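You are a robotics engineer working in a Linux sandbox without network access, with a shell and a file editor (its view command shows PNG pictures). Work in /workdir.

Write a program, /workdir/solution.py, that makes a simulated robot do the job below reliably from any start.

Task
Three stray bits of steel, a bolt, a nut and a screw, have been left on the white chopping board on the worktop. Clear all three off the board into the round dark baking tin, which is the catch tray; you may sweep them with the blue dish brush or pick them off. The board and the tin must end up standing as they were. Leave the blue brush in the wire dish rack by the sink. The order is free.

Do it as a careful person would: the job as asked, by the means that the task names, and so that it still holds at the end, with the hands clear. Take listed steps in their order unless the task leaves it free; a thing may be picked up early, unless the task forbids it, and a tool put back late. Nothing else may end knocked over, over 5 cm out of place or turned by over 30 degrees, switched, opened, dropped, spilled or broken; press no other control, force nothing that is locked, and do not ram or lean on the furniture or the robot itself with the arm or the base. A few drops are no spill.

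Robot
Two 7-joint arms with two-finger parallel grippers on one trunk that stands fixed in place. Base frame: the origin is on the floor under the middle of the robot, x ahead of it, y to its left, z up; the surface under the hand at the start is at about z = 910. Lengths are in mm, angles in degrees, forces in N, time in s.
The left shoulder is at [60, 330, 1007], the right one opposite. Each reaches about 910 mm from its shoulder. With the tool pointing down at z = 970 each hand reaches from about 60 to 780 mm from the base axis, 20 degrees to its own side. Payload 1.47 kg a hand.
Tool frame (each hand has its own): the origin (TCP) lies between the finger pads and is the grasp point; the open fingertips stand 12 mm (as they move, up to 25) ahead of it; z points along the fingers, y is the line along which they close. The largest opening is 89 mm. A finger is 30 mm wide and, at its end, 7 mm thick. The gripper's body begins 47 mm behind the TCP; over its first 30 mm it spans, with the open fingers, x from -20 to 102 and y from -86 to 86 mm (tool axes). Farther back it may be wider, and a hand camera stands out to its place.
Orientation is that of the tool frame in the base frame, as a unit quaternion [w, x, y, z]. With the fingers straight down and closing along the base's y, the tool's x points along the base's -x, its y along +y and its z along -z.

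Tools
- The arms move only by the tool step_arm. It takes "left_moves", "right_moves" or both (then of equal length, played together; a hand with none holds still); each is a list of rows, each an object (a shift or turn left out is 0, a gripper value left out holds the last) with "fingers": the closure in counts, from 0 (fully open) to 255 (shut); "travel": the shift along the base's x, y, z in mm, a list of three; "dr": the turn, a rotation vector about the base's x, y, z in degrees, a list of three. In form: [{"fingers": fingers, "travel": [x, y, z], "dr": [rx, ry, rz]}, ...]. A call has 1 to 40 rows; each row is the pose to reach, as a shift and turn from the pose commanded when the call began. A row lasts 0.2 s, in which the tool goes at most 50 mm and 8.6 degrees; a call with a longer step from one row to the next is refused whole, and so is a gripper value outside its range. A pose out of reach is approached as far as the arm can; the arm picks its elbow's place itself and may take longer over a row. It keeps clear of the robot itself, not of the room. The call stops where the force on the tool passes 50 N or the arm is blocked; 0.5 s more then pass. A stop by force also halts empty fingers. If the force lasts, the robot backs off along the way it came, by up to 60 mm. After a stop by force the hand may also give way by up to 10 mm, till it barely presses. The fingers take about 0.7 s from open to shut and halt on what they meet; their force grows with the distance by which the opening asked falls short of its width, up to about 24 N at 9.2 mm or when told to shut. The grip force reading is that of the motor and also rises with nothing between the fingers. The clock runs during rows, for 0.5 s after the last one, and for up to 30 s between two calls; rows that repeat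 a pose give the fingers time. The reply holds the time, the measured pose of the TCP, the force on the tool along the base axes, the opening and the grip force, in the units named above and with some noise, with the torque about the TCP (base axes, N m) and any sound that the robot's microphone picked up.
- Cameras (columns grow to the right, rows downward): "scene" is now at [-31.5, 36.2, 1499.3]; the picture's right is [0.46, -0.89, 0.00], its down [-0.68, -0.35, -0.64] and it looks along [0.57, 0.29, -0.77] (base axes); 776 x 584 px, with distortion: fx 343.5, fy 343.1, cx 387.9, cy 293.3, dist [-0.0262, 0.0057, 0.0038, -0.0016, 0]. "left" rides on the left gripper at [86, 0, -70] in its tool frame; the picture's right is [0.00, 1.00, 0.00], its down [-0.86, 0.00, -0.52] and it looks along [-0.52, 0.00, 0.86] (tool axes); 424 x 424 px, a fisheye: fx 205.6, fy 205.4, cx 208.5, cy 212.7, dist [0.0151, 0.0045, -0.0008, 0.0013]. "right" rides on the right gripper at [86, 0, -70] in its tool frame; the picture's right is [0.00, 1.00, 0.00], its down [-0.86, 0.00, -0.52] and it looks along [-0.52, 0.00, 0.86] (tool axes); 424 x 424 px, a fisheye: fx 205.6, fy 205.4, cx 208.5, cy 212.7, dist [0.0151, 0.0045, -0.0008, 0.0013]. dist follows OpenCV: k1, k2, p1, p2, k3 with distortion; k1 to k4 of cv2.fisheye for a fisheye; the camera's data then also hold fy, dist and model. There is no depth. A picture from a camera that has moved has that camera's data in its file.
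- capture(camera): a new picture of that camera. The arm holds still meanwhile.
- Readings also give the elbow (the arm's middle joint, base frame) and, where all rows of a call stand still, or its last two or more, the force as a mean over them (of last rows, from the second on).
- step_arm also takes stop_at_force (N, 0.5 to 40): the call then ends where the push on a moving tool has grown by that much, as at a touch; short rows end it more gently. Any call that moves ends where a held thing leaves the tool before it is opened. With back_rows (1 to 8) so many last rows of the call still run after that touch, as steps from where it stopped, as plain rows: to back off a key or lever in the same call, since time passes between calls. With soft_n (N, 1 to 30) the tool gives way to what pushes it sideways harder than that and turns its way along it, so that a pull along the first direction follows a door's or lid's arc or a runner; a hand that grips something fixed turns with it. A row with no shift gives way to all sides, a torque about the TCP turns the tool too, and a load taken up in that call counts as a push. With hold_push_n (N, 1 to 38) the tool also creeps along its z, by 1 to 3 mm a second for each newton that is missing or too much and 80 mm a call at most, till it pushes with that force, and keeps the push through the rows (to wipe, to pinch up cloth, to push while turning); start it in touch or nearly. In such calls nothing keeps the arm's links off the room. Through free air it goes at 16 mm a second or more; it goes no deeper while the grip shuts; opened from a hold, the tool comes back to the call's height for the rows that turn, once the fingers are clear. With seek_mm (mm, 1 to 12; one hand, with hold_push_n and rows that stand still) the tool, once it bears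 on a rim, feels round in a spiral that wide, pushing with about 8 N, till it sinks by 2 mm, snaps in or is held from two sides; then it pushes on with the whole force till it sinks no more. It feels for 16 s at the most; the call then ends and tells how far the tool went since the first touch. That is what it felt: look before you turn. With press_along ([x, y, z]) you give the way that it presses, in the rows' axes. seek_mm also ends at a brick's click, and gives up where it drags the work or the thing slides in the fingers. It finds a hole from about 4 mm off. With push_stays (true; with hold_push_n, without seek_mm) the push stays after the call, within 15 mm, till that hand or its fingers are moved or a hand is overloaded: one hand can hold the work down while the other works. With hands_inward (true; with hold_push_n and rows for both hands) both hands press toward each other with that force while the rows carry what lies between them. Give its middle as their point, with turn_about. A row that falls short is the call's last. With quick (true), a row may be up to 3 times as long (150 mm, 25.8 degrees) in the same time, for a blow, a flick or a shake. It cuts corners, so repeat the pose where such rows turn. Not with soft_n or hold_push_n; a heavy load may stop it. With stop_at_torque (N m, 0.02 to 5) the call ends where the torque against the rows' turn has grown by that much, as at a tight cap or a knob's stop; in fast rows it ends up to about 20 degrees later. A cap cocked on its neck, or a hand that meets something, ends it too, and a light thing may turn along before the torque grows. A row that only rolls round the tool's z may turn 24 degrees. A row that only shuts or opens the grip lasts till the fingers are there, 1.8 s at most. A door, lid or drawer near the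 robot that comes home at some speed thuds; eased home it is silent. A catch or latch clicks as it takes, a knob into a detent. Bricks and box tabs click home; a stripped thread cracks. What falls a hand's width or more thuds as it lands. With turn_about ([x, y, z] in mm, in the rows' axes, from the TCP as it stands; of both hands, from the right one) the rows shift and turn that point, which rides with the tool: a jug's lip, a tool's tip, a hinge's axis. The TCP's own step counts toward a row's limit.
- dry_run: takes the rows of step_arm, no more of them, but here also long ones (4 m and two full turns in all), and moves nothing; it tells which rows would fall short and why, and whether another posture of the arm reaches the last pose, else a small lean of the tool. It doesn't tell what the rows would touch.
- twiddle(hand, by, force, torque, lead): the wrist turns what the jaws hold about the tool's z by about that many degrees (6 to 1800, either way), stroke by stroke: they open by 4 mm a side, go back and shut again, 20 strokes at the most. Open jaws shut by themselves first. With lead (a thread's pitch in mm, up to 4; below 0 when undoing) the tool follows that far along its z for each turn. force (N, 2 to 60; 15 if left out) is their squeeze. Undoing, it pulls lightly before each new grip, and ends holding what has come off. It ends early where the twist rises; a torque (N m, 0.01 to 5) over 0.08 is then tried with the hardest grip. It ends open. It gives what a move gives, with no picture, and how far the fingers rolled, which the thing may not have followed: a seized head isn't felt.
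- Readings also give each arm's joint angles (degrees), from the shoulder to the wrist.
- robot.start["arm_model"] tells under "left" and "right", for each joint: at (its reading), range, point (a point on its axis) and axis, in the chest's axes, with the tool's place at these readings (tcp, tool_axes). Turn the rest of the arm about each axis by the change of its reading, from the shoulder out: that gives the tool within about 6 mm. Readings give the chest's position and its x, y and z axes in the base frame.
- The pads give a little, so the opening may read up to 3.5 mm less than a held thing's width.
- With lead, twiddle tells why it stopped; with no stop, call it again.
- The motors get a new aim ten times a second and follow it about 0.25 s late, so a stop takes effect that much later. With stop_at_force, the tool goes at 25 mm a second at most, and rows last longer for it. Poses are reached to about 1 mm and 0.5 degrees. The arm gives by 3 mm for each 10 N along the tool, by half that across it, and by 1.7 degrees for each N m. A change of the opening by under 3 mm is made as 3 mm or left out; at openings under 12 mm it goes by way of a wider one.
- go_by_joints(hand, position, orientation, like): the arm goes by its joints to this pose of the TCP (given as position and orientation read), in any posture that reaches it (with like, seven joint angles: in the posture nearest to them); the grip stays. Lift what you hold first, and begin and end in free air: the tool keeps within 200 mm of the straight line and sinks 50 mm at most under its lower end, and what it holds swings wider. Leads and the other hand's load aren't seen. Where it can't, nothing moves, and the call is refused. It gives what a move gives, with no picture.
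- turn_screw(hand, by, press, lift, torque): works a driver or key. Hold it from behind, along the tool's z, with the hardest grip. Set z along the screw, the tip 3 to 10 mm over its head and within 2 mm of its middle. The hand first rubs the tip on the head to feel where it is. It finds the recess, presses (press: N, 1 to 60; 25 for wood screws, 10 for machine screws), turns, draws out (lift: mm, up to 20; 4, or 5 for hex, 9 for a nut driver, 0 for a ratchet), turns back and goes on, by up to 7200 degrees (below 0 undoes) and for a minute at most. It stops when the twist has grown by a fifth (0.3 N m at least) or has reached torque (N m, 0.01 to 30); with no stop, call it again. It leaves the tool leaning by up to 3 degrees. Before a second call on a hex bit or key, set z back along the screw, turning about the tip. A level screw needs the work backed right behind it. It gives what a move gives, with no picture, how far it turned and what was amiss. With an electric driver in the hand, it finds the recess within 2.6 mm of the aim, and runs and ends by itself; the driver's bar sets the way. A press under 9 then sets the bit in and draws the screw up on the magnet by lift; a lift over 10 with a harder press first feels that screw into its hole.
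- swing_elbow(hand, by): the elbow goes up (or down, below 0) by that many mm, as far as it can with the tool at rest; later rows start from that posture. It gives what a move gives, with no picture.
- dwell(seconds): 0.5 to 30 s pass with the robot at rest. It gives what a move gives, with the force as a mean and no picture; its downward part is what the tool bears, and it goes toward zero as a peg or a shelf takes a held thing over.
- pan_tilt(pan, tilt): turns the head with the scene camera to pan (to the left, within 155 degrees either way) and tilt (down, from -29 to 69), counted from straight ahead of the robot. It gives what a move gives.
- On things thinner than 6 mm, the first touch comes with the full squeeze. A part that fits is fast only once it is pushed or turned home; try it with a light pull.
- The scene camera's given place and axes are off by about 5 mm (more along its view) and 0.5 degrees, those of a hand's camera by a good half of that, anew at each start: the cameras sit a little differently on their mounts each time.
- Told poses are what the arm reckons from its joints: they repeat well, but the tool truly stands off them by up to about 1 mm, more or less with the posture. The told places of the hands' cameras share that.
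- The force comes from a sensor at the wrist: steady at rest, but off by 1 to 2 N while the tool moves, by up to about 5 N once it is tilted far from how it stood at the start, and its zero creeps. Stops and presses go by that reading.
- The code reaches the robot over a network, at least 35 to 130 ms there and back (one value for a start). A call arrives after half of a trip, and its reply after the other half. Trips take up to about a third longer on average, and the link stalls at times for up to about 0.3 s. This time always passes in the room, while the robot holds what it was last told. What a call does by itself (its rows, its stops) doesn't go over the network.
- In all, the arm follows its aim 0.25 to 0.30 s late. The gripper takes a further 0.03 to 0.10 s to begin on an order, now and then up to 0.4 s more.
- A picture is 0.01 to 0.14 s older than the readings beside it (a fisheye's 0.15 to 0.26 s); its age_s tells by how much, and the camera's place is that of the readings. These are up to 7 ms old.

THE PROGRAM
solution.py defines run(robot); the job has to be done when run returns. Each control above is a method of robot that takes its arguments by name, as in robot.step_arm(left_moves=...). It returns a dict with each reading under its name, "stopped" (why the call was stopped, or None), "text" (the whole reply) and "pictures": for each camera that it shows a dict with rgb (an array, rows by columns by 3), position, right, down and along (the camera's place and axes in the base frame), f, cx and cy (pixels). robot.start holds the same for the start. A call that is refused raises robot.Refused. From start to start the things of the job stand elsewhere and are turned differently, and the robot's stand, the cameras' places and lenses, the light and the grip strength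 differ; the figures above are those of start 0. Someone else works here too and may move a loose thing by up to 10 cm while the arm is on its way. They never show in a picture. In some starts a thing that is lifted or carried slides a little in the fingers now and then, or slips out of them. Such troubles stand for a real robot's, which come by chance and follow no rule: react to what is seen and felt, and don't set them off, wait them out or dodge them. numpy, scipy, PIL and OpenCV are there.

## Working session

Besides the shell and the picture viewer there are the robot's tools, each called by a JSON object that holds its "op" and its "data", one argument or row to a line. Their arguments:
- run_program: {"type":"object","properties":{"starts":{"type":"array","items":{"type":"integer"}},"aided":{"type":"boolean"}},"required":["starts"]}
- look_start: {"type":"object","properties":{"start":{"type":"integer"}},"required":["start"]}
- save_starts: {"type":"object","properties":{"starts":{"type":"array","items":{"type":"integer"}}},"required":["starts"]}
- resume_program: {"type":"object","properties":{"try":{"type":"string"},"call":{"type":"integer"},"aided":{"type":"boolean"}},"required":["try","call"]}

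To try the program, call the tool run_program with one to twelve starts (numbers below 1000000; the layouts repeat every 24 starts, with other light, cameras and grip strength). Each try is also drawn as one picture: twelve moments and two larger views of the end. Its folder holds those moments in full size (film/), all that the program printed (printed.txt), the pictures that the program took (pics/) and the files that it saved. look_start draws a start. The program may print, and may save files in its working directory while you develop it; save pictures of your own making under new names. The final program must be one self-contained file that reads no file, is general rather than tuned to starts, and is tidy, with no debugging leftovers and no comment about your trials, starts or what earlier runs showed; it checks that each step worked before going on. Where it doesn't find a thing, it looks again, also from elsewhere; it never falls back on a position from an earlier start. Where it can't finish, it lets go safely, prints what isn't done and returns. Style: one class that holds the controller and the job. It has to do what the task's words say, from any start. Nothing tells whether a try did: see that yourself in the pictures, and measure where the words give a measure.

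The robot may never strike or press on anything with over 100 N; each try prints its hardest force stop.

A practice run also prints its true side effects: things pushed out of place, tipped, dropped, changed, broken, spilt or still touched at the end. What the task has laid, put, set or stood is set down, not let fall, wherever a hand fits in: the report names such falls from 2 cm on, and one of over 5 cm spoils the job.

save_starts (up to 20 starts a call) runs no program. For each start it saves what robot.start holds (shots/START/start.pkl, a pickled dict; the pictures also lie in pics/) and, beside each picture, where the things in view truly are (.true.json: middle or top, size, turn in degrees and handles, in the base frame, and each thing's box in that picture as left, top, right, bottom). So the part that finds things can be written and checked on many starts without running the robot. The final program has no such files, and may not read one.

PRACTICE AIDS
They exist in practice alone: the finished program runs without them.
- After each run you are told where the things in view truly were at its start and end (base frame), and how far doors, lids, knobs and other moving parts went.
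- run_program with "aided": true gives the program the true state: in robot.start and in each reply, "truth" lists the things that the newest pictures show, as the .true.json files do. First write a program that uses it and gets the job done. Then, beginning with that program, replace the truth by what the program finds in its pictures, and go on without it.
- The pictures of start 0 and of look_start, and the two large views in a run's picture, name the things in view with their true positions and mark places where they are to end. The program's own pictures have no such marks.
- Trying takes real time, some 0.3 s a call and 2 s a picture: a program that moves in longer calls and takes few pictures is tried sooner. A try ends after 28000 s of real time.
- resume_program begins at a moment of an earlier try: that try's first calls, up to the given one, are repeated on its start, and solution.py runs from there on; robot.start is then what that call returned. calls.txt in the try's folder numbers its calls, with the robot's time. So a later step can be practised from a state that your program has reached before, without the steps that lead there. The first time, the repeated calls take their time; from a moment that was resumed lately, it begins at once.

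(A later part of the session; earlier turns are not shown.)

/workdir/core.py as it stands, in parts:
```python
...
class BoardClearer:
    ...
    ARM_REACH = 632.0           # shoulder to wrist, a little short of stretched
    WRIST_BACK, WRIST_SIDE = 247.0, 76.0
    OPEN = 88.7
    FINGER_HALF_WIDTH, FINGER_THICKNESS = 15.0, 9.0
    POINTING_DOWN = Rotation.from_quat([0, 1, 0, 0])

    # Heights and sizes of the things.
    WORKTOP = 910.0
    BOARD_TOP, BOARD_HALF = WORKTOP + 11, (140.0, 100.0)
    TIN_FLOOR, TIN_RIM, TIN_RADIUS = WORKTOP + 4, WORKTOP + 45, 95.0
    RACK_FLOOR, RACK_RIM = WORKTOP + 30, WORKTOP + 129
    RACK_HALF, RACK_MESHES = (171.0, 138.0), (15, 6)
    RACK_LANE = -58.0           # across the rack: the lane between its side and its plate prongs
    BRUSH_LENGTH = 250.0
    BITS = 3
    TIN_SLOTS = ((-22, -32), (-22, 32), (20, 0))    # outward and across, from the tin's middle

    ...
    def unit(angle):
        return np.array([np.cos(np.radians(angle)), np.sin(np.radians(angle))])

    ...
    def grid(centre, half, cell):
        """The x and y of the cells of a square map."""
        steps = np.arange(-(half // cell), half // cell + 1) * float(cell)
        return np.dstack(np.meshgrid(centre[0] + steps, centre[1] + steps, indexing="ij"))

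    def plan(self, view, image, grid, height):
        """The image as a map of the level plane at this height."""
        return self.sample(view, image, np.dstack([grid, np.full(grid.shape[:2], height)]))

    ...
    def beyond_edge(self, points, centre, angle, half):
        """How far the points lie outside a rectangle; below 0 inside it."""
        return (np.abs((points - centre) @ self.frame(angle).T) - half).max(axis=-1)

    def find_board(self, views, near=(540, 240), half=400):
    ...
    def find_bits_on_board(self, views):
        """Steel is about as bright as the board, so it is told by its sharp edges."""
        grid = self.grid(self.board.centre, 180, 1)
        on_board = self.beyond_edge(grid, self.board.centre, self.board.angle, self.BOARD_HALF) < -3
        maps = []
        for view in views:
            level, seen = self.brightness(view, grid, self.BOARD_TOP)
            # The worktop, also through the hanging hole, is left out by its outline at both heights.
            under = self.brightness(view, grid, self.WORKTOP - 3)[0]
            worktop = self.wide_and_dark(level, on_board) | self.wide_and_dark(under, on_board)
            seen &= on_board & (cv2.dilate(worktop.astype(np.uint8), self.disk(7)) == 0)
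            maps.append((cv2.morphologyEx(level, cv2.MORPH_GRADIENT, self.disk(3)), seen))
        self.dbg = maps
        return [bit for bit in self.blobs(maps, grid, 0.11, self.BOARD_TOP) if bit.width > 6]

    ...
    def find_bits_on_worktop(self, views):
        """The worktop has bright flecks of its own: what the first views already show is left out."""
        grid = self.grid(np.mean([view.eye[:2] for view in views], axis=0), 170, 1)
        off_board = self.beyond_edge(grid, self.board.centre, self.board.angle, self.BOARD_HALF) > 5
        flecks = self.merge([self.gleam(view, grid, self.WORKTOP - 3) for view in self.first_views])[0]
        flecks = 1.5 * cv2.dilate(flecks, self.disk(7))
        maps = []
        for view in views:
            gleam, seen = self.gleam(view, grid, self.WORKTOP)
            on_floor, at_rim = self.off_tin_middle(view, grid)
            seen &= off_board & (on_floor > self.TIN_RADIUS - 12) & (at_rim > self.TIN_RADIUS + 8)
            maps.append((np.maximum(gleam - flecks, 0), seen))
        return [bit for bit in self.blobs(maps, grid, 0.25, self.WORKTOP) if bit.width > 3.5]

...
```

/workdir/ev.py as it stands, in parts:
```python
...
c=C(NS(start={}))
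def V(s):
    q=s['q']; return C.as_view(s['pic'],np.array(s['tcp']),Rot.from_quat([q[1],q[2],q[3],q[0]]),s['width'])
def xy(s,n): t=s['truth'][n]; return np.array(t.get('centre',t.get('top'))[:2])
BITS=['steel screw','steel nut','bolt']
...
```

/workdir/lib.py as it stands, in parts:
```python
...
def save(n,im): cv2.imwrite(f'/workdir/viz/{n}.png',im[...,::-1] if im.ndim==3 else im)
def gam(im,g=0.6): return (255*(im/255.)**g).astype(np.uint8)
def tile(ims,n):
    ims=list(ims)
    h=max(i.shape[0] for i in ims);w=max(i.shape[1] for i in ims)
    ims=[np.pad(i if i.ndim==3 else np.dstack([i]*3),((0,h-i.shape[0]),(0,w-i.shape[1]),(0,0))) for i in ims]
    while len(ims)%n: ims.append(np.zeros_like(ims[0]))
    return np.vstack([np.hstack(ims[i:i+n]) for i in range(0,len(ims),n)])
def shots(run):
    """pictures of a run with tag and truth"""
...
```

```bash
cd /workdir && cat devtail.py devdata.py lib.py ev.py dbg1.py; ls runs viz
```

```text
# ======================================================================= DEV ONLY
import pickle, time, sys
np.set_printoptions(precision=1, suppress=True, linewidth=220)
def _fmt(o):
    if isinstance(o, SimpleNamespace):
        if hasattr(o, 'rgb'): return 'view'
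        return '{' + ' '.join(f"{k[:3]}={_fmt(v)}" for k, v in vars(o).items() if k != 'points') + '}'
    if isinstance(o, (list, tuple)): return '[' + ', '.join(_fmt(v) for v in o) + ']'
    if isinstance(o, (float, np.floating)): return f"{o:.2f}" if abs(o) < 2 else f"{o:.1f}"
    return str(o)
class Spy:
    def __init__(s, r, dev): s.r, s.d, s.start, s.Refused = r, dev, r.start, r.Refused
    def step_arm(s, **k):
        try: l = s.r.step_arm(**k)
        except s.r.Refused as e: s.d.log('REFUSED', e); print('REFUSED', e); raise
        h = 'left' if 'left_moves' in k else 'right'
        extra = [x for x in l['text'].split('\n') if not x.startswith(('t:', 'left_', 'right_', 'chest', 'head', 'left joints', 'right joints', 'stopped'))]
        s.d.log(f"  {l['t']} {h[0]} n{len(k[h+'_moves'])}", l[h+'_position'], 'F', l[h+'_wrist_force'], 'w', l[h+'_width'], l[h+'_grip_force'], 'J', np.round(l[h+'_joint angles']).astype(int), 'Ez', round(l[h+'_elbow'][2]), (l['stopped'] or '')[:120], extra or '')
        if l['stopped'] and not k.get('stop_at_force'): s.d.note(f"STOP t={l['t']} {np.array(l[h+'_position'])} {l['stopped'][:90]}")
        s.d.minE = min(s.d.minE, l['left_elbow'][2]); return l
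    def capture(s, **k):
        r = s.r.capture(**k); d = s.d
        for t in r.get('truth', []):
            o = d.T.get(t['name'])
            if t['name'] == 'dish rack' and 'top' not in t: d.T['rack body'] = t; continue
            if o and 'centre' in t and 'centre' in o and np.linalg.norm(np.array(o['centre']) - t['centre']) > 3: d.log('   MOVED', t['name'], o['centre'], t['centre'], t.get('yaw'), t.get('tilt'))
            d.T[t['name']] = t
        p = dict(r['pictures'][k['camera']]); p.pop('rgb')
        tag = '/'.join(sys._getframe(i).f_code.co_name for i in (2, 3, 4))
        d.shots.append(dict(tag=tag, pic=p, truth=dict(d.T), width=d.state['left_width'], tcp=d.state['left_position'], q=d.state['left_orientation']))
        d.log(f"  pic {len(d.shots)-1} {tag}")
        pickle.dump(d.shots, open('shots.pkl', 'wb')); return r
class Dev(BoardClearer):
    def __init__(s, robot):
        s.f = open('log.txt', 'w'); s.T = {t['name']: t for t in robot.start.get('truth', []) if t['name'] != 'dish rack' or 'top' in t}; s.shots = []; s.notes = []; s.minE = 1e9
        super().__init__(Spy(robot, s))
    def log(s, *a): print(*a, file=s.f, flush=True)
    def note(s, t): s.notes.append(t); s.log('NOTE', t)
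def _wrap(name):
    f = getattr(BoardClearer, name)
    def g(s, *a, **k):
        t0 = time.process_time(); r = f(s, *a, **k); s.log(name, '->', _fmt(r), f"({time.process_time()-t0:.1f}s)")
        if name in ('pick_bit', 'put_in_tin', 'pick_brush', 'find_board', 'find_tin', 'find_rack', 'refind_brush') and not r: s.note(f"{name} failed t={s.state['t']}")
        if name == 'look_into_tin' and len(s.taken_places) != s.in_tin: s.note(f"count {len(s.taken_places)} vs {s.in_tin}")
        if name == 'put_back': s.note(f"put_back t={s.state['t']}")
        return r
    setattr(Dev, name, g)
for _n in dir(BoardClearer):
    if _n.startswith(('find_', 'refind_', 'pick_', 'put_', 'look_into', 'lay_', 'lies_', 'clear_', 'bits_on')) or _n in ('lower', 'grip'): _wrap(_n)
def run(robot):
    d = Dev(robot)
    try: d.run()
    finally: print(f"t={d.state['t']} pics={len(d.shots)} minElbow={d.minE:.0f} in_tin={d.in_tin}", *d.notes[:12], sep=' | ')

class Dev2(Dev):
    """sets the bits down on the worktop and takes views of them"""
    def put_in_tin(s):
        rng = np.random.default_rng(int(s.state['t'] * 10))
        s.put = getattr(s, 'put', [])
        edge = s.T['dish rack']['top'][0] - 200 if 'dish rack' in s.T else 390
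        br = s.T.get('dish brush')
        for _ in range(5000):
            p = (s.board.centre + s.tin.centre) / 2 + rng.uniform(-170, 170, 2)
            if s.beyond_edge(p, s.board.centre, s.board.angle, s.BOARD_HALF) > 32 and np.linalg.norm(p - s.tin.centre) > 135 and edge + 50 < p[0] < 700 and -90 < p[1] < 300 and all(np.linalg.norm(p - q) > 60 for q in s.put): break
        s.put.append(p)
        s.hover(p, rng.uniform(-60, 60), 0); s.set_down(s.WORKTOP)
        if len(s.put) == 3:
            for p in s.put:
                q = p + rng.uniform(-70, 70, 2)
                s.look_closely(q, s.bearing(q) - 180, [(45, -35), (5, 35)])
                s.hover(p, s.bearing(p), s.OPEN); s.look()
            raise KeyboardInterrupt
        return True
    def count_bits_in_tin(s): return 0
def run(robot):
    d = Dev2(robot)
    try: d.run()
    except KeyboardInterrupt: print(d.put, d.notes)
import pickle,json,cv2,numpy as np,os,glob
def ld(s): return pickle.load(open(f'/workdir/shots/{s}/start.pkl','rb'))
def truth(s):
    th={}
    for c in ['left','right','scene']:
        for t in json.load(open(f'/workdir/shots/{s}/pics/000_{c}.true.json'))['things']: th[t['name']]=t
    return th
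def ldpic(path):
    p=json.load(open(path[:-4]+'.json'))
    for k in ['position','right','down','along','dist']: p[k]=np.array(p[k],float)
    p['rgb']=cv2.imread(path)[...,::-1].copy()
    return p
def project(p,P):
    P=np.asarray(P,float)-p['position']
    x,y,z=P@p['right'],P@p['down'],P@p['along']
    k=p['dist']
    if p['model']=='fisheye':
        r=np.hypot(x,y)+1e-9; t=np.arctan2(r,z); t2=t*t
        td=t*(1+t2*(k[0]+t2*(k[1]+t2*(k[2]+t2*k[3]))))
        a,b=x*td/r,y*td/r
    else:
        z=np.maximum(z,1e-3); x=x/z;y=y/z; r2=np.minimum(x*x+y*y,4)
        g=1+r2*(k[0]+r2*(k[1]+r2*k[4]))
        a=x*g+2*k[2]*x*y+k[3]*(r2+2*x*x); b=y*g+k[2]*(r2+2*y*y)+2*k[3]*x*y
    return np.stack([p['f']*a+p['cx'],p['fy']*b+p['cy']],-1)
def ray(p,uv):
    uv=np.asarray(uv,float); a=(uv[...,0]-p['cx'])/p['f']; b=(uv[...,1]-p['cy'])/p['fy']; k=p['dist']
    if p['model']=='fisheye':
        td=np.hypot(a,b)+1e-9; t=td.copy()
        for _ in range(8):
            t2=t*t; t=td/(1+t2*(k[0]+t2*(k[1]+t2*(k[2]+t2*k[3]))))
        x,y,z=np.sin(t)*a/td,np.sin(t)*b/td,np.cos(t)
    else:
        x,y=a.copy(),b.copy()
        for _ in range(10):
            r2=x*x+y*y; g=1+r2*(k[0]+r2*(k[1]+r2*k[4]))
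            x,y=(a-2*k[2]*x*y-k[3]*(r2+2*x*x))/g,(b-k[2]*(r2+2*y*y)-2*k[3]*x*y)/g
        z=np.ones_like(x)
    d=x[...,None]*p['right']+y[...,None]*p['down']+z[...,None]*p['along']
    return d/np.linalg.norm(d,axis=-1,keepdims=True)
def onplane(p,uv,z):
    d=ray(p,uv); return p['position']+d*((z-p['position'][2])/d[...,2])[...,None]
def tri(ps,uvs):
    A=np.zeros((3,3));b=np.zeros(3)
    for p,uv in zip(ps,uvs):
        d=ray(p,np.array(uv,float)); M=np.eye(3)-np.outer(d,d); A+=M;b+=M@p['position']
    X=np.linalg.solve(A,b)
    return X,[float(np.linalg.norm(project(p,X)-uv)) for p,uv in zip(ps,uvs)]
def top(p,z,x0,x1,y0,y1,res=1.0):
    """up = +x, left = +y"""
    xs=np.arange(x1,x0,-res); ys=np.arange(y1,y0,-res)
    X,Y=np.meshgrid(xs,ys,indexing='ij')
    uv=project(p,np.stack([X,Y,np.full_like(X,z)],-1)).astype(np.float32)
    return cv2.remap(p['rgb'],uv[...,0],uv[...,1],cv2.INTER_CUBIC)
def grid(im,x0,x1,y0,y1,res,step=50):
    im=im.copy()
    for x in np.arange(np.ceil(x0/step)*step,x1,step):
        r=int((x1-x)/res); cv2.line(im,(0,r),(8,r),(255,255,0),1); cv2.putText(im,str(int(x)),(10,r+4),0,.35,(255,255,0),1)
    for y in np.arange(np.ceil(y0/step)*step,y1,step):
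        c=int((y1-y)/res); cv2.line(im,(c,0),(c,8),(255,255,0),1); cv2.putText(im,str(int(y)),(c-10,20),0,.35,(255,255,0),1)
    return im
def save(n,im): cv2.imwrite(f'/workdir/viz/{n}.png',im[...,::-1] if im.ndim==3 else im)
def gam(im,g=0.6): return (255*(im/255.)**g).astype(np.uint8)
def tile(ims,n):
    ims=list(ims)
    h=max(i.shape[0] for i in ims);w=max(i.shape[1] for i in ims)
    ims=[np.pad(i if i.ndim==3 else np.dstack([i]*3),((0,h-i.shape[0]),(0,w-i.shape[1]),(0,0))) for i in ims]
    while len(ims)%n: ims.append(np.zeros_like(ims[0]))
    return np.vstack([np.hstack(ims[i:i+n]) for i in range(0,len(ims),n)])
def shots(run):
    """pictures of a run with tag and truth"""
    sh=pickle.load(open(f'{run}/shots.pkl','rb'))
    fs=sorted(f for f in glob.glob(f'{run}/pics/*.png') if not os.path.basename(f).startswith('000'))
    assert len(fs)==len(sh),(len(fs),len(sh))
    for f,s in zip(fs,sh):
        s['pic']['rgb']=cv2.imread(f)[...,::-1].copy(); s['file']=f; s['pic']['width']=s['width']
    return sh
from lib import *
import importlib,time,sys
from types import SimpleNamespace as NS
from scipy.spatial.transform import Rotation as Rot
from core import BoardClearer as C
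np.set_printoptions(precision=1,suppress=True)
c=C(NS(start={}))
def V(s):
    q=s['q']; return C.as_view(s['pic'],np.array(s['tcp']),Rot.from_quat([q[1],q[2],q[3],q[0]]),s['width'])
def xy(s,n): t=s['truth'][n]; return np.array(t.get('centre',t.get('top'))[:2])
BITS=['steel screw','steel nut','bolt']
def f(o,t): return None if o is None else (o.centre-t,round(float(o.angle),1),round(getattr(o,'score',0),2))
if __name__=='__main__':
  for r in [2,3,5,8]:
    sh=shots(f'runs/005_start{r}'); vs=[V(s) for s in sh]; s=sh[5]
    t0=time.time(); c.board=c.find_board(vs[3:6]); t1=time.time(); c.tin=c.find_tin(vs[3:6]); t2=time.time(); c.rack=c.find_rack(vs[:2]); t3=time.time()
    print(r,'board',f(c.board,xy(s,'chopping board')),'tin',f(c.tin,xy(s,'sandwich tin')),'rack',f(c.rack,xy(s,'dish rack')+[1,66]),'end',f(c.find_rack(vs[-2:]),xy(s,'dish rack')+[1,66]))
    b=c.find_brush([vs[3],vs[2],vs[0],vs[1]]); t4=time.time(); print('  brush',f(b,xy(s,'dish brush')),b and np.array([b.misfit,b.height,b.slope*100]),np.diff([t0,t1,t2,t3,t4]))
    e=c.find_brush(vs[-2:]); print('  end',f(e,xy(sh[-1],'dish brush')),e and np.array([e.misfit,e.height,e.slope*100]))
    for s,v in zip(sh,vs):
        if s['tag']=='tinheld': print('    tinheld',f(c.find_tin([v],c.tin.centre,240),xy(s,'sandwich tin')))
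        if s['tag']=='brush':
            n=c.refind_brush(v,b); print('  close',f(n,xy(s,'dish brush')),n and round(n.length))
        if s['tag'] in('board','bit','tin'):
            if s['tag']=='tin': c.tin=c.find_tin([v],c.tin.centre,240)
            bits=c.find_bits_in_tin([v]) if s['tag']=='tin' else c.find_bits_on_board([v])
            out=[]
            for k in bits:
                n=min([n for n in BITS if n in s['truth']],key=lambda n:np.linalg.norm(xy(s,n)-k.centre))
                out.append(f"{n[-4:]}{k.centre-xy(s,n)} a{c.nearest(k.angle,0,180):.0f} {k.length:.0f}x{k.width:.0f} s{k.score:.0f}")
            print('   ',s['tag'],' | '.join(out))
from ev import *
ims=[]
for r,k in (('008_start2',3),('008_start27',0),('008_start28',0),('008_start31',0)):
  sh=shots('runs/'+r); idx=[i for i,s in enumerate(sh) if 'bits_on_board' in s['tag']][2*k:2*k+2]
  vs=[V(sh[i]) for i in idx]; c.board=c.find_board(vs,xy(sh[idx[0]],'chopping board'),300)
  print(r,c.board.centre-xy(sh[idx[0]],'chopping board'),[(b.centre,round(b.length),round(b.width),round(b.score)) for b in c.find_bits_on_board(vs)])
  g=c.grid(c.board.centre,180,1); cut=lambda a:cv2.resize(np.clip(a,0,255).astype(np.uint8)[::-1,::-1][20:-20,60:-60],None,fx=1.15,fy=1.15)
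  for v,(e,seen) in zip(vs,c.dbg):
    rgb,_=c.plan(v,v.rgb,g,924.); rgb[...,0]+=~seen*50; ims.append(cut(rgb))
  ims.append(cut(c.merge(c.dbg)[0]*600))
save('d1',tile(ims,6))
runs:
003_start0
004_start0
005_start2
005_start3
005_start5
005_start8
006_start24
006_start26
007_start25
007_start29
007_start32
007_start35
008_start2
008_start27
008_start28
008_start30
008_start31
008_start33
008_start34
008_start36

viz:
d1.png
d2.png
left.png
right.png
scene0.png
scene1.png
scene2.png
t.png
t2.png
```

```bash
cd /workdir && sed -i '/self.dbg = maps/d' core.py && sed -i 's/self.board.angle, self.BOARD_HALF) < -3$/self.board.angle, self.BOARD_HALF) < -6/' core.py && cat > ev3.py <<'EOF'
from ev import *
import sys
runs=sorted(glob.glob('runs/00[68]_*')+glob.glob('runs/0[1-9]?_*')+glob.glob('runs/009_*')) if len(sys.argv)<2 else [r for a in sys.argv[1:] for r in sorted(glob.glob('runs/'+a))]
def rep(bits,s):
    T={n:np.array(s['truth'][n]['centre']) for n in BITS if n in s['truth']}
    onb={n:p for n,p in T.items() if c.beyond_edge(p[:2],c.board.centre,c.board.angle,c.BOARD_HALF)<0 and p[2]<935}
    out=[];hit=set()
    for b in bits:
        n=min(onb,key=lambda n:np.linalg.norm(onb[n][:2]-b.centre),default=None)
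        if n and np.linalg.norm(onb[n][:2]-b.centre)<12: hit.add(n); TP.append((n,b.score,np.linalg.norm(onb[n][:2]-b.centre)))
        else: out.append(f"FP{b.centre-c.board.centre} {b.length:.0f}x{b.width:.0f} s{b.score:.0f}")
    return out,[n for n in onb if n not in hit]
TP=[]
for r in runs:
    if not os.path.exists(r+'/shots.pkl'): continue
    sh=shots(r); i=0
    while i<len(sh):
        s=sh[i]
        if 'bits_on_board' in s['tag'] and 'look_closely' in s['tag']:
            vs=[V(sh[i]),V(sh[i+1])]; b=c.find_board(vs,xy(s,'chopping board'),300)
            if b:
                c.board=b; fp,miss=rep(c.find_bits_on_board(vs),sh[i+1])
                if fp or miss: print(r,i,'over',fp,miss)
            else: print(r,i,'no board')
            i+=1
        elif s['tag'].startswith('look/pick_bit'):
            fp,miss=rep(c.find_bits_on_board([V(s)]),s)
            if fp: print(r,i,'hover',fp,miss)
        i+=1
for n in BITS:
    a=np.array([t[1:] for t in TP if t[0]==n]); print(n,len(a),np.percentile(a[:,0],[0,5,50]),np.percentile(a[:,1],[50,95,100]))
EOF
python3 ev3.py
```

```text
runs/006_start26 3 over ['FP[-130.4   64. ] 60x9 s38'] []
runs/006_start26 5 hover ['FP[-124.8  -32. ] 62x6 s91', 'FP[-124.3   61.3] 43x9 s40'] ['steel screw']
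runs/006_start26 8 over ['FP[-130.8   65.1] 60x11 s39'] []
runs/006_start26 13 over ['FP[-130.4   65.7] 59x9 s44'] []
runs/006_start26 15 hover ['FP[-117.9  -82.2] 50x24 s85', 'FP[-126.7   20.5] 47x9 s73'] []
runs/006_start26 18 over ['FP[-130.7   60.6] 53x8 s31'] []
runs/008_start2 8 over ['FP[ 50.3 -32.5] 29x12 s65'] ['steel screw']
runs/008_start28 3 over ['FP[-129.5   43. ] 44x6 s31'] []
runs/008_start28 9 hover ['FP[-123.6   59.9] 28x12 s35'] ['steel screw']
runs/008_start28 14 hover ['FP[-126.8  -64.6] 55x12 s56', 'FP[-128.1   11.1] 25x7 s17'] ['steel nut']
runs/008_start31 5 hover ['FP[17.5  2. ] 39x15 s116', 'FP[-129.4  -38. ] 80x7 s97'] ['steel screw', 'bolt']
runs/008_start31 13 hover ['FP[-129.   -69.9] 50x14 s40'] []
steel screw 53 [42.3 56.5 71.7] [3.4 5.4 5.8]
steel nut 56 [49.7 60.3 81.7] [3.4 6.2 7.6]
bolt 25 [109.  110.4 126.6] [2.7 5.1 6.1]
```

```bash
cd /workdir && cat > dbg1.py <<'EOF'
from ev import *
ims=[]
for r,idx in (('006_start26',[3,4]),('006_start26',[5]),('006_start26',[15]),('008_start31',[5]),('008_start28',[14])):
  sh=shots('runs/'+r); 
  j=max(i for i,s in enumerate(sh[:idx[0]+2]) if 'bits_on_board' in s['tag'] and i<=idx[-1])
  c.board=c.find_board([V(sh[j-1]),V(sh[j])],xy(sh[j],'chopping board'),300)
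  print(r,c.board.centre-xy(sh[j],'chopping board'),c.board.angle,sh[j]['truth']['chopping board'])
  g=c.grid(c.board.centre,180,1); cut=lambda a:cv2.resize(np.clip(a,0,255).astype(np.uint8)[::-1,::-1][20:,50:-50],None,fx=1.3,fy=1.3)
  for i in idx:
    v=V(sh[i]); rgb,seen=c.plan(v,v.rgb,g,924.); e=c.beyond_edge(g,c.board.centre,c.board.angle,c.BOARD_HALF)
    rgb[np.abs(e+6)<0.5]=(255,0,0); ims.append(cut(rgb))
save('d1',tile(ims,3))
EOF
python3 dbg1.py
```

```text
006_start26 [-6. -3.] 0 {'name': 'chopping board', 'centre': [487.0, 240.0, 915.0], 'size': [280.0, 200.0, 11.0], 'yaw': 0.0, 'tilt': 0, 'foot_top_z': [910.0, 921.0]}
006_start26 [-6. -3.] 0 {'name': 'chopping board', 'centre': [487.0, 240.0, 915.0], 'size': [280.0, 200.0, 11.0], 'yaw': 0.0, 'tilt': 0, 'foot_top_z': [910.0, 921.0]}
006_start26 [-6. -3.] 0 {'name': 'chopping board', 'centre': [487.0, 240.0, 915.0], 'size': [280.0, 200.0, 11.0], 'yaw': 0.0, 'tilt': 0, 'foot_top_z': [910.0, 921.0]}
008_start31 [-3.  0.] 0 {'name': 'chopping board', 'centre': [560.0, 230.0, 915.0], 'size': [280.0, 200.0, 11.0], 'yaw': 0.0, 'tilt': 0, 'foot_top_z': [910.0, 921.0]}
008_start28 [-3.  0.] 0 {'name': 'chopping board', 'centre': [445.0, 240.0, 915.0], 'size': [280.0, 200.0, 11.0], 'yaw': 0.0, 'tilt': 0, 'foot_top_z': [910.0, 921.0]}
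```

View /workdir/viz/d1.png

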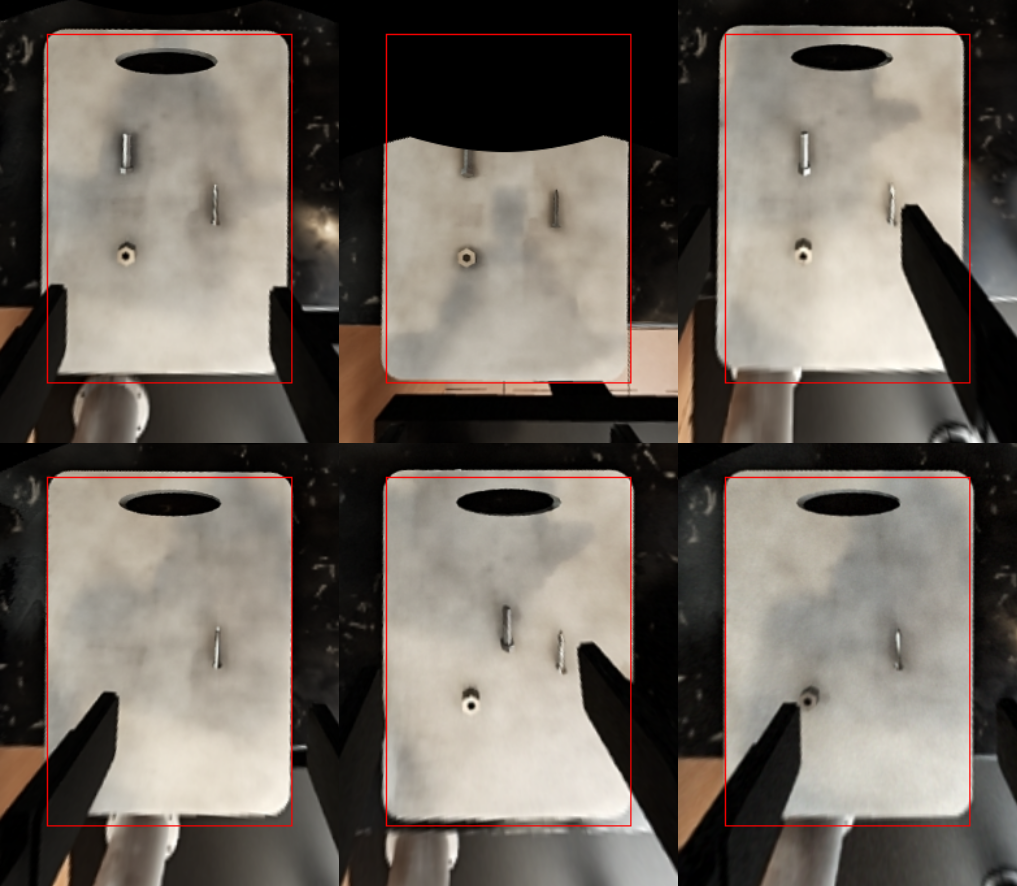

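```bash
cd /workdir && cat > dbg2.py <<'EOF'
from ev import *
runs=sorted(glob.glob('runs/00[68]_*'))
for r in runs:
    sh=shots(r); i=[i for i,s in enumerate(sh) if 'bits_on_board' in s['tag']][0]
    vs=[V(sh[i]),V(sh[i+1])]; t=xy(sh[i],'chopping board'); out=[]
    for half in ((140,100),(138,98),(136,96),(134,95)):
        c.BOARD_HALF=half; b=c.find_board(vs,t+[0.5,0.5],240); out.append(f"{b.centre-t} {b.angle} {b.score:.2f}")
    print(r,*out,sep=' | ')
EOF
python3 dbg2.py
```

```text
runs/006_start24 | [3.5 3.5] 0 0.82 | [0.5 0.5] 0 0.91 | [0.5 0.5] 0 0.88 | [0.5 0.5] -2 0.71
runs/006_start26 | [-5.5  0.5] -2 0.71 | [-5.5  0.5] 0 0.81 | [-2.5  0.5] 0 0.81 | [-2.5  0.5] -2 0.73
runs/008_start2 | [-2.5  0.5] 0 0.77 | [-2.5  3.5] 0 0.73 | [0.5 3.5] 0 0.63 | [0.5 3.5] -2 0.52
runs/008_start27 | [0.5 3.5] 0 0.92 | [0.5 3.5] 0 0.83 | [0.5 3.5] 0 0.71 | [0.5 3.5] -2 0.56
runs/008_start28 | [-2.5 -2.5] 0 0.78 | [0.5 0.5] 0 0.89 | [0.5 0.5] 0 0.86 | [0.5 0.5] -2 0.70Traceback (most recent call last):
  File "/workdir/dbg2.py", line 7, in <module>
    c.BOARD_HALF=half; b=c.find_board(vs,t+[0.5,0.5],240); out.append(f"{b.centre-t} {b.angle} {b.score:.2f}")
                                                                         ^^^^^^^^
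AttributeError: 'NoneType' object has no attribute 'centre'
```

```bash
cd /workdir && python3 - <<'EOF'
s=open('core.py').read()
s=s.replace("BOARD_TOP, BOARD_HALF = WORKTOP + 11, (140.0, 100.0)","BOARD_TOP, BOARD_HALF = WORKTOP + 11, np.array([138.0, 98.0])")
s=s.replace("""        on_board = self.beyond_edge(grid, self.board.centre, self.board.angle, self.BOARD_HALF) < -6
""","""        # The near end may overhang the worktop, and its edge would then show against the bright floor.
        middle = self.board.centre + 6 * self.unit(self.board.angle)
        on_board = self.beyond_edge(grid, middle, self.board.angle, self.BOARD_HALF - (9, 3)) < 0
""")
s=s.replace("self.board.angle, self.BOARD_HALF) > 5","self.board.angle, self.BOARD_HALF) > 7")
open('core.py','w').write(s)
EOF
python3 ev3.py; grep -n "J \[" runs/008_start31/log.txt | sed -n 1,200p | awk 'NR%4==0' | cut -c1-170 | head -50
```

```text
runs/008_start2 8 over ['FP[ 50.3 -32.5] 29x12 s65'] ['steel screw']
runs/008_start31 5 hover ['FP[17.5  2. ] 39x15 s116'] ['steel screw', 'bolt']
steel screw 53 [42.3 56.5 71.7] [3.4 5.4 5.8]
steel nut 56 [32.6 56.5 81.7] [3.5 6.5 7.6]
bolt 25 [108.8 110.4 126.6] [2.7 5.1 6.1]
6:  10.5 l n4 [420.2, 50.3, 1150.6] F [0.3, 0.5, 0.0] w 89.0 0.1 J [-45 -35  61  99  27  86  82] Ez 1263  
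13:  19.0 l n4 [545.6, 224.7, 1004.7] F [0.3, 0.1, -0.3] w 89.0 0.2 J [-36   6  51 106  -5  71  16] Ez 1294  
28:  26.8 l n4 [436.2, 231.1, 1004.8] F [0.1, -0.2, -0.3] w 89.0 0.1 J [-38 -25  45 127  18  72  -2] Ez 1288  
38:  35.8 l n11 [519.0, 258.8, 945.6] F [-0.2, -0.1, 0.5] w 34.9 0.0 J [-42   0  50 120   0  60   0] Ez 1300 stopped in row 8 (left hand): the force on the tool changed b
48:  43.2 l n5 [477.7, -15.0, 945.2] F [0.2, 0.1, -0.1] w 14.7 27.3 J [-10  24  58 102 -23  66  19] Ez 1262  
54:  49.0 l n4 [456.3, 37.7, 1004.0] F [0.1, -0.1, -0.2] w 89.0 0.2 J [-24   7  63 107  -6  70   4] Ez 1295  
70:  59.2 l n4 [570.4, 220.0, 994.9] F [0.0, 0.0, 0.0] w 49.9 0.0 J [-40  16  58 101 -14  71  70] Ez 1281  
76:  66.4 l n3 [570.6, 219.9, 993.7] F [0.3, 0.0, -0.4] w 9.6 27.9 J [-38  15  56 101 -14  71  70] Ez 1282  
87:  75.2 l n1 [511.8, 40.9, 939.4] F [0.3, 0.2, 0.5] w 22.4 0.0 J [-24  30  68 103 -30  68  17] Ez 1251  
98:  83.5 l n4 [438.0, 231.3, 1003.6] F [0.0, -0.3, -0.3] w 89.0 0.0 J [-102   30  126  126  -25   74   36] Ez 1275  
108:  93.3 l n11 [566.1, 165.6, 945.6] F [0.3, -0.2, 0.2] w 34.6 0.4 J [-108  -24  118  104   23   66   60] Ez 1265 stopped in row 8 (left hand): the force on the tool ch
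118:  102.0 l n5 [525.8, -9.3, 946.4] F [0.0, -0.3, 0.2] w 7.0 27.9 J [-110  -27  138   92   20   68  -12] Ez 1250  
124:  108.7 l n4 [459.9, 39.2, 1005.7] F [0.2, -0.3, 0.0] w 89.0 0.1 J [-98  -6 133 106   4  71  -3] Ez 1295  
139:  116.5 l n4 [419.8, 227.7, 1149.4] F [0.2, 0.1, -0.4] w 89.0 0.1 J [-111   25  141  104  -16   96   32] Ez 1289  
149:  125.9 l n4 [419.8, 330.0, 1149.2] F [0.1, 0.0, 0.2] w 89.0 0.1 J [-138   36  153  118  -19   84  108] Ez 1271  
156:  132.3 l n4 [498.1, 445.2, 1002.1] F [0.2, -0.4, 0.2] w 50.9 0.1 J [-116   17  109  116  -18   70   54] Ez 1292  
163:  140.0 l n2 [499.8, 461.0, 936.8] F [-0.1, -0.3, 0.0] w 20.5 27.5 J [-105   13   92  122  -15   59   48] Ez 1293  
169:  146.8 l n8 [593.4, 733.3, 1105.1] F [0.1, -0.4, -0.7] w 20.5 28.1 J [-63  47  66  46 -48  94 -21] Ez 1190  
173:  155.3 l n7 [419.1, 461.9, 1151.1] F [0.2, -0.4, -0.6] w 20.5 28.6 J [-102  -39   52  101   30  103    3] Ez 1256  
177:  164.5 l n25 [500.0, 460.6, 936.4] F [0.0, -0.1, 0.5] w 20.5 28.2 J [-114  -42   83  119   44   73    4] Ez 1231 stopped in row 5 (left hand): the force on the tool 
185:  169.8 l n4 [420.2, 460.0, 1150.9] F [0.5, -0.3, 0.3] w 88.3 0.0 J [-102  -38   52  101   30  102    4] Ez 1257  
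195:  178.1 l n4 [419.6, 330.1, 1149.8] F [0.1, 0.0, 0.1] w 88.3 0.2 J [-90 -62  40 114  48 107  44] Ez 1182  
202:  184.4 l n4 [500.8, 451.3, 1001.8] F [-0.1, 0.0, 0.2] w 51.5 0.0 J [-109  -37   76  113   37   79   10] Ez 1249  
209:  192.7 l n2 [502.6, 461.0, 936.6] F [-0.1, -0.1, 0.0] w 19.8 27.4 J [-114  -38   85  119   40   71    8] Ez 1242  
215:  199.9 l n8 [592.4, 733.9, 1104.2] F [-0.3, 0.1, -0.7] w 19.8 28.3 J [-62  43  54  48 -37  89 -24] Ez 1202  
219:  206.0 l n7 [419.5, 460.3, 1149.7] F [-0.6, -0.1, -0.4] w 19.8 27.6 J [-98 -36  51 102  28 101   7] Ez 1263  
223:  213.9 l n25 [502.2, 462.1, 936.4] F [-0.1, 0.0, 0.3] w 19.8 27.7 J [-114  -36   85  119   39   70    9] Ez 1246 stopped in row 5 (left hand): the force on the tool 
231:  219.9 l n4 [421.0, 460.7, 1149.1] F [-0.4, -0.2, -0.1] w 88.3 0.1 J [-98 -35  52 102  27 101   8] Ez 1265  
241:  228.3 l n4 [420.0, 330.1, 1150.0] F [-0.3, -0.1, 0.2] w 88.3 0.1 J [-87 -59  41 114  46 104  46] Ez 1191  
248:  235.7 l n4 [502.8, 446.1, 1002.2] F [-0.4, -0.3, 0.0] w 51.5 0.1 J [-107  -32   77  113   32   77   16] Ez 1261  
255:  243.9 l n2 [503.1, 459.9, 936.3] F [-0.2, -0.2, 0.3] w 20.5 27.6 J [-112  -32   86  120   35   67   13] Ez 1258  
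261:  250.9 l n8 [592.2, 734.9, 1105.7] F [-0.1, -0.3, 0.0] w 20.5 28.0 J [-60  43  53  46 -36  90 -25] Ez 1199  
265:  257.8 l n7 [419.5, 459.2, 1149.5] F [-0.4, 0.2, -0.9] w 20.5 28.2 J [-95 -34  50 102  26 100  10] Ez 1269  
269:  266.6 l n25 [503.1, 459.8, 936.2] F [-0.3, -0.2, 0.5] w 20.5 28.0 J [-112  -31   86  120   34   66   14] Ez 1260 stopped in row 6 (left hand): the force on the tool
277:  271.9 l n4 [419.4, 459.7, 1149.5] F [-0.2, -0.3, -0.1] w 88.3 0.0 J [-94 -33  50 102  25 100  11] Ez 1271  
287:  280.8 l n4 [420.1, 329.0, 1149.7] F [-0.5, -0.3, 0.0] w 89.0 0.1 J [-84 -58  40 115  45 103  48] Ez 1196  
294:  287.9 l n4 [504.5, 446.6, 1003.2] F [-0.3, -0.3, 0.1] w 51.5 0.1 J [-105  -28   78  113   28   75   19] Ez 1271  
301:  295.9 l n2 [505.0, 460.3, 936.9] F [-0.3, -0.2, 0.8] w 19.8 28.2 J [-112  -28   88  120   30   65   16] Ez 1268  
307:  303.2 l n8 [591.9, 734.8, 1104.5] F [-0.3, -0.2, -0.9] w 19.8 28.0 J [-60  44  54  46 -37  91 -25] Ez 1198  
311:  309.9 l n7 [419.6, 462.0, 1149.3] F [-0.4, 0.1, -0.8] w 19.8 27.5 J [-97 -35  51 102  27 100   9] Ez 1266  
315:  317.8 l n25 [505.2, 460.6, 937.0] F [-0.2, -0.1, 0.0] w 19.8 27.4 J [-114  -34   86  119   36   68   12] Ez 1252 stopped in row 5 (left hand): the force on the tool
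323:  323.9 l n4 [420.0, 459.9, 1148.7] F [-0.4, 0.0, 0.1] w 89.0 0.0 J [-96 -34  51 102  26 100  10] Ez 1267  
333:  332.3 l n4 [419.6, 330.4, 1150.1] F [-0.5, 0.0, -0.2] w 89.0 0.1 J [-86 -58  40 114  46 104  47] Ez 1195  
340:  339.6 l n4 [502.9, 446.1, 1002.0] F [-0.6, -0.1, 0.0] w 50.9 0.1 J [-106  -30   77  114   31   76   18] Ez 1266  
347:  348.4 l n2 [507.9, 459.2, 937.3] F [-0.3, 0.3, 0.8] w 19.8 27.6 J [-114  -30   87  119   33   66   15] Ez 1262  
353:  356.0 l n8 [590.5, 734.5, 1103.3] F [-0.6, 0.5, -1.0] w 19.8 27.2 J [-61  42  51  48 -35  89 -24] Ez 1203  
357:  362.4 l n8 [419.9, 458.6, 1149.9] F [-0.7, 0.4, -0.9] w 19.8 28.4 J [-94 -33  50 102  25 100  12] Ez 1271  
361:  369.7 l n25 [506.9, 457.8, 937.2] F [-0.6, 0.2, 0.2] w 19.8 27.9 J [-113  -28   87  120   32   65   16] Ez 1266 stopped in row 4 (left hand): the force on the tool 
369:  375.2 l n4 [419.7, 458.1, 1149.9] F [-0.4, 0.0, 0.0] w 88.3 0.0 J [-92 -32  49 103  24  99  12] Ez 1273  
380:  385.8 l n4 [420.0, 330.0, 1149.3] F [-0.4, 0.0, 0.1] w 88.3 0.1 J [-85 -58  41 114  45 103  48] Ez 1195  
```

```bash
cd /workdir && sed -n 164,174p runs/008_start31/log.txt | cut -c1-330; for r in runs/00[68]*; do echo $r; grep -B6 "lay_in_rack" $r/log.txt | grep "J \[" | head -2 | cut -c1-130; done; python3 -c "
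import pickle;d=pickle.load(open('shots/0/start.pkl','rb'));import json;print(json.dumps(d['arm_model']['left'],default=str)[:1800])"
```

```text
grip -> True (0.0s)
  141.4 l n4 [499.0, 461.1, 1002.3] F [0.0, -0.3, -0.5] w 20.5 27.5 J [-115   16  105  114  -16   71   50] Ez 1292  
pick_brush -> True (0.0s)
  142.3 l n1 [499.2, 461.0, 1002.1] F [0.3, -0.3, -0.6] w 20.5 28.3 J [-115   16  105  114  -16   71   50] Ez 1292  
  144.5 l n7 [511.8, 461.5, 1105.3] F [0.0, -0.2, -0.3] w 20.5 27.5 J [-99  26 102  94 -25  91   3] Ez 1276  
  146.8 l n8 [593.4, 733.3, 1105.1] F [0.1, -0.4, -0.7] w 20.5 28.1 J [-63  47  66  46 -48  94 -21] Ez 1190  
  148.7 l n2 [590.6, 734.9, 1078.3] F [0.1, -0.2, -0.4] w 20.5 28.4 J [-46  57  55  18 -48 106 -29] Ez 1142  ['left hand out of reach, approached as far as the arm can: row 2 (row 2: the arm is stretched; short by 20.0 mm and 5.0 degrees)']
  150.5 l n1 [591.8, 733.1, 1104.5] F [0.1, -0.4, -0.6] w 20.5 27.7 J [-63  45  62  48 -43  92 -22] Ez 1195  
  152.4 l n5 [419.7, 732.9, 1149.7] F [0.4, -0.3, -0.6] w 20.5 27.7 J [-92  30  70  64 -29 103 -31] Ez 1251  
  155.3 l n7 [419.1, 461.9, 1151.1] F [0.2, -0.4, -0.6] w 20.5 28.6 J [-102  -39   52  101   30  103    3] Ez 1256  
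  157.6 l n4 [421.0, 460.0, 993.8] F [0.0, -0.2, -0.7] w 20.5 28.1 J [-99 -47  61 127  40  82  -1] Ez 1227  
runs/006_start24
  134.3 l n1 [486.4, 737.8, 1079.4] F [0.1, 0.0, -1.4] w 19.1 28.1 J [-46  25   4  66  -2  90 -43] Ez 1251  
  139.0 l n9 [486.8, 737.6, 976.0] F [-0.1, 0.0, -0.6] w 19.1 27.9 J [-46  23   4  85  -2  72 -43] Ez 1255  
runs/006_start26
  146.6 l n1 [586.8, 684.0, 1082.4] F [0.0, -0.5, 0.3] w 19.9 28.1 J [-26  42 -20  39  13 100 -39] Ez 1191  
  151.6 l n9 [586.7, 683.7, 971.7] F [0.4, -0.6, -0.7] w 19.9 28.0 J [-21  35 -20  69  12  78 -41] Ez 1218  
runs/008_start2
  364.0 l n3 [585.9, 684.7, 1103.6] F [-1.2, -0.4, 0.2] w 0.0 21.0 J [-40  33  11  51  -6  90 -31] Ez 1226  
  365.8 l n1 [585.8, 684.5, 1104.8] F [-1.1, -0.3, 0.0] w 12.8 0.2 J [-40  33  11  51  -6  91 -31] Ez 1226  
runs/008_start27
  138.5 l n2 [587.5, 687.7, 1058.2] F [0.2, 0.2, -0.7] w 19.4 27.7 J [-29  39 -10  47   6  94 -37] Ez 1202  
  142.5 l n8 [587.3, 687.4, 974.2] F [0.1, 0.0, -0.9] w 19.4 27.8 J [-27  35 -10  68   6  78 -37] Ez 1218  
runs/008_start28
  158.6 l n2 [539.5, 687.4, 1058.7] F [0.2, -0.2, 0.4] w 18.9 27.9 J [-38  26   3  67  -1  87 -36] Ez 1247  
  162.6 l n8 [539.8, 687.6, 974.3] F [0.8, 0.3, 0.0] w 18.9 27.8 J [-41  25   5  82  -3  73 -35] Ez 1249  
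runs/008_start30
  140.0 l n2 [541.9, 692.9, 1058.3] F [0.2, -0.2, -0.4] w 20.1 21.3 J [-38  27   2  66  -1  87 -36] Ez 1244  
  144.0 l n8 [542.1, 692.3, 973.7] F [-0.2, 0.0, -0.5] w 20.1 21.3 J [-40  26   5  81  -2  73 -36] Ez 1246  
runs/008_start31
  164.5 l n25 [500.0, 460.6, 936.4] F [0.0, -0.1, 0.5] w 20.5 28.2 J [-114  -42   83  119   44   73    4] Ez 1231 stopped in row 5
  165.6 l n1 [500.0, 460.6, 936.4] F [0.2, 0.0, 0.2] w 32.6 0.0 J [-114  -42   83  119   44   73    4] Ez 1231  
runs/008_start33
  142.7 l n2 [540.3, 743.0, 1059.1] F [0.1, -0.2, -0.8] w 18.8 22.6 J [-30  39 -22  49  13  94 -46] Ez 1205  
  146.8 l n8 [540.1, 742.8, 974.1] F [0.0, -0.1, -0.5] w 18.8 22.9 J [-27  35 -22  69  12  78 -47] Ez 1219  
runs/008_start34
  157.9 l n2 [540.7, 689.1, 1104.0] F [-0.4, 0.1, -0.1] w 0.0 22.1 J [-28  31 -16  52   8  97 -41] Ez 1232  
  159.0 l n1 [541.3, 688.2, 1104.2] F [-0.2, 0.1, -0.3] w 12.8 0.1 J [-28  31 -16  53   8  97 -41] Ez 1232  
runs/008_start36
  131.9 l n2 [543.7, 687.5, 1059.6] F [0.1, 0.0, -0.4] w 19.2 21.7 J [-32  27  -6  66   3  87 -38] Ez 1244  
  136.0 l n8 [544.4, 687.5, 974.2] F [-0.1, 0.0, -0.6] w 19.2 21.9 J [-32  26  -6  81   3  73 -38] Ez 1247  
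{"at": [-57.41, -19.02, 26.58, 85.01, 9.12, 111.86, 151.46], "range": [[-175.0, 175.0], [-116.0, 118.0], [-175.0, 175.0], [-3.0, 181.0], [-175.0, 175.0], [-95.0, 178.0], [-175.0, 175.0]], "point": [[60.0, 330.0, 0.0], [60.0, 330.0, 0.0], [8.6, 249.5, 277.0], [52.3, 274.3, 292.3], [311.9, 402.6, 490.9], [311.9, 402.6, 490.9], [378.6, 439.0, 393.9]], "axis": [[0.0, 0.0, -1.0], [-0.8426, 0.5386, 0.0], [0.1755, 0.2746, -0.9454], [-0.5257, 0.8381, 0.1458], [-0.8139, -0.4458, -0.3725], [-0.4799, 0.8773, -0.0012], [-0.0008, 0.001, 1.0]], "slides": [false, false, false, false, false, false, false], "tcp": [378.8, 438.8, 244.2], "tool_axes": [[-1.0, -0.0024, -0.0008], [-0.0024, 1.0, -0.001], [0.0008, -0.001, -1.0]]}
```

```bash
cd /workdir && grep -n "find_bits_on_worktop\|pic .*worktop" runs/008_start2/log.txt | cut -c1-420 | head -14; cat > dbg1.py <<'EOF'
from ev import *
sh=shots('runs/008_start2')
idx=[i for i,s in enumerate(sh) if 'worktop' in s['tag']][:8]
save('d1',tile([gam(sh[i]['pic']['rgb'],0.8) for i in idx[:6]],3))
EOF
python3 dbg1.py
```

```text
100:  pic 17 look/look_closely/bits_on_worktop
102:  pic 18 look/look_closely/bits_on_worktop
103:find_bits_on_worktop -> [{cen=[550.9  77.5] ang=163.8 len=14.4 wid=3.6 sco=19.7 flo=910.0}] (0.1s)
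105:  pic 19 look/look_closely/bits_on_worktop
107:  pic 20 look/look_closely/bits_on_worktop
108:find_bits_on_worktop -> [] (0.1s)
110:  pic 21 look/look_closely/bits_on_worktop
112:  pic 22 look/look_closely/bits_on_worktop
113:find_bits_on_worktop -> [{cen=[384.3 377.2] ang=92.2 len=56.8 wid=6.8 sco=89.1 flo=910.0}, {cen=[573.4 404.4] ang=150.5 len=33.0 wid=8.1 sco=49.2 flo=910.0}, {cen=[348.1 421.2] ang=89.3 len=12.7 wid=5.1 sco=29.9 flo=910.0}] (0.1s)
115:  pic 23 look/look_closely/bits_on_worktop
117:  pic 24 look/look_closely/bits_on_worktop
118:find_bits_on_worktop -> [{cen=[708.1 106. ] ang=45.5 len=10.2 wid=6.4 sco=26.1 flo=910.0}, {cen=[711.2  64.1] ang=-143.3 len=20.5 wid=6.6 sco=18.1 flo=910.0}, {cen=[661.2 107.1] ang=-178.2 len=9.0 wid=5.1 sco=16.1 flo=910.0}] (0.1s)
120:  pic 25 look/look_closely/bits_on_worktop
122:  pic 26 look/look_closely/bits_on_worktop
```

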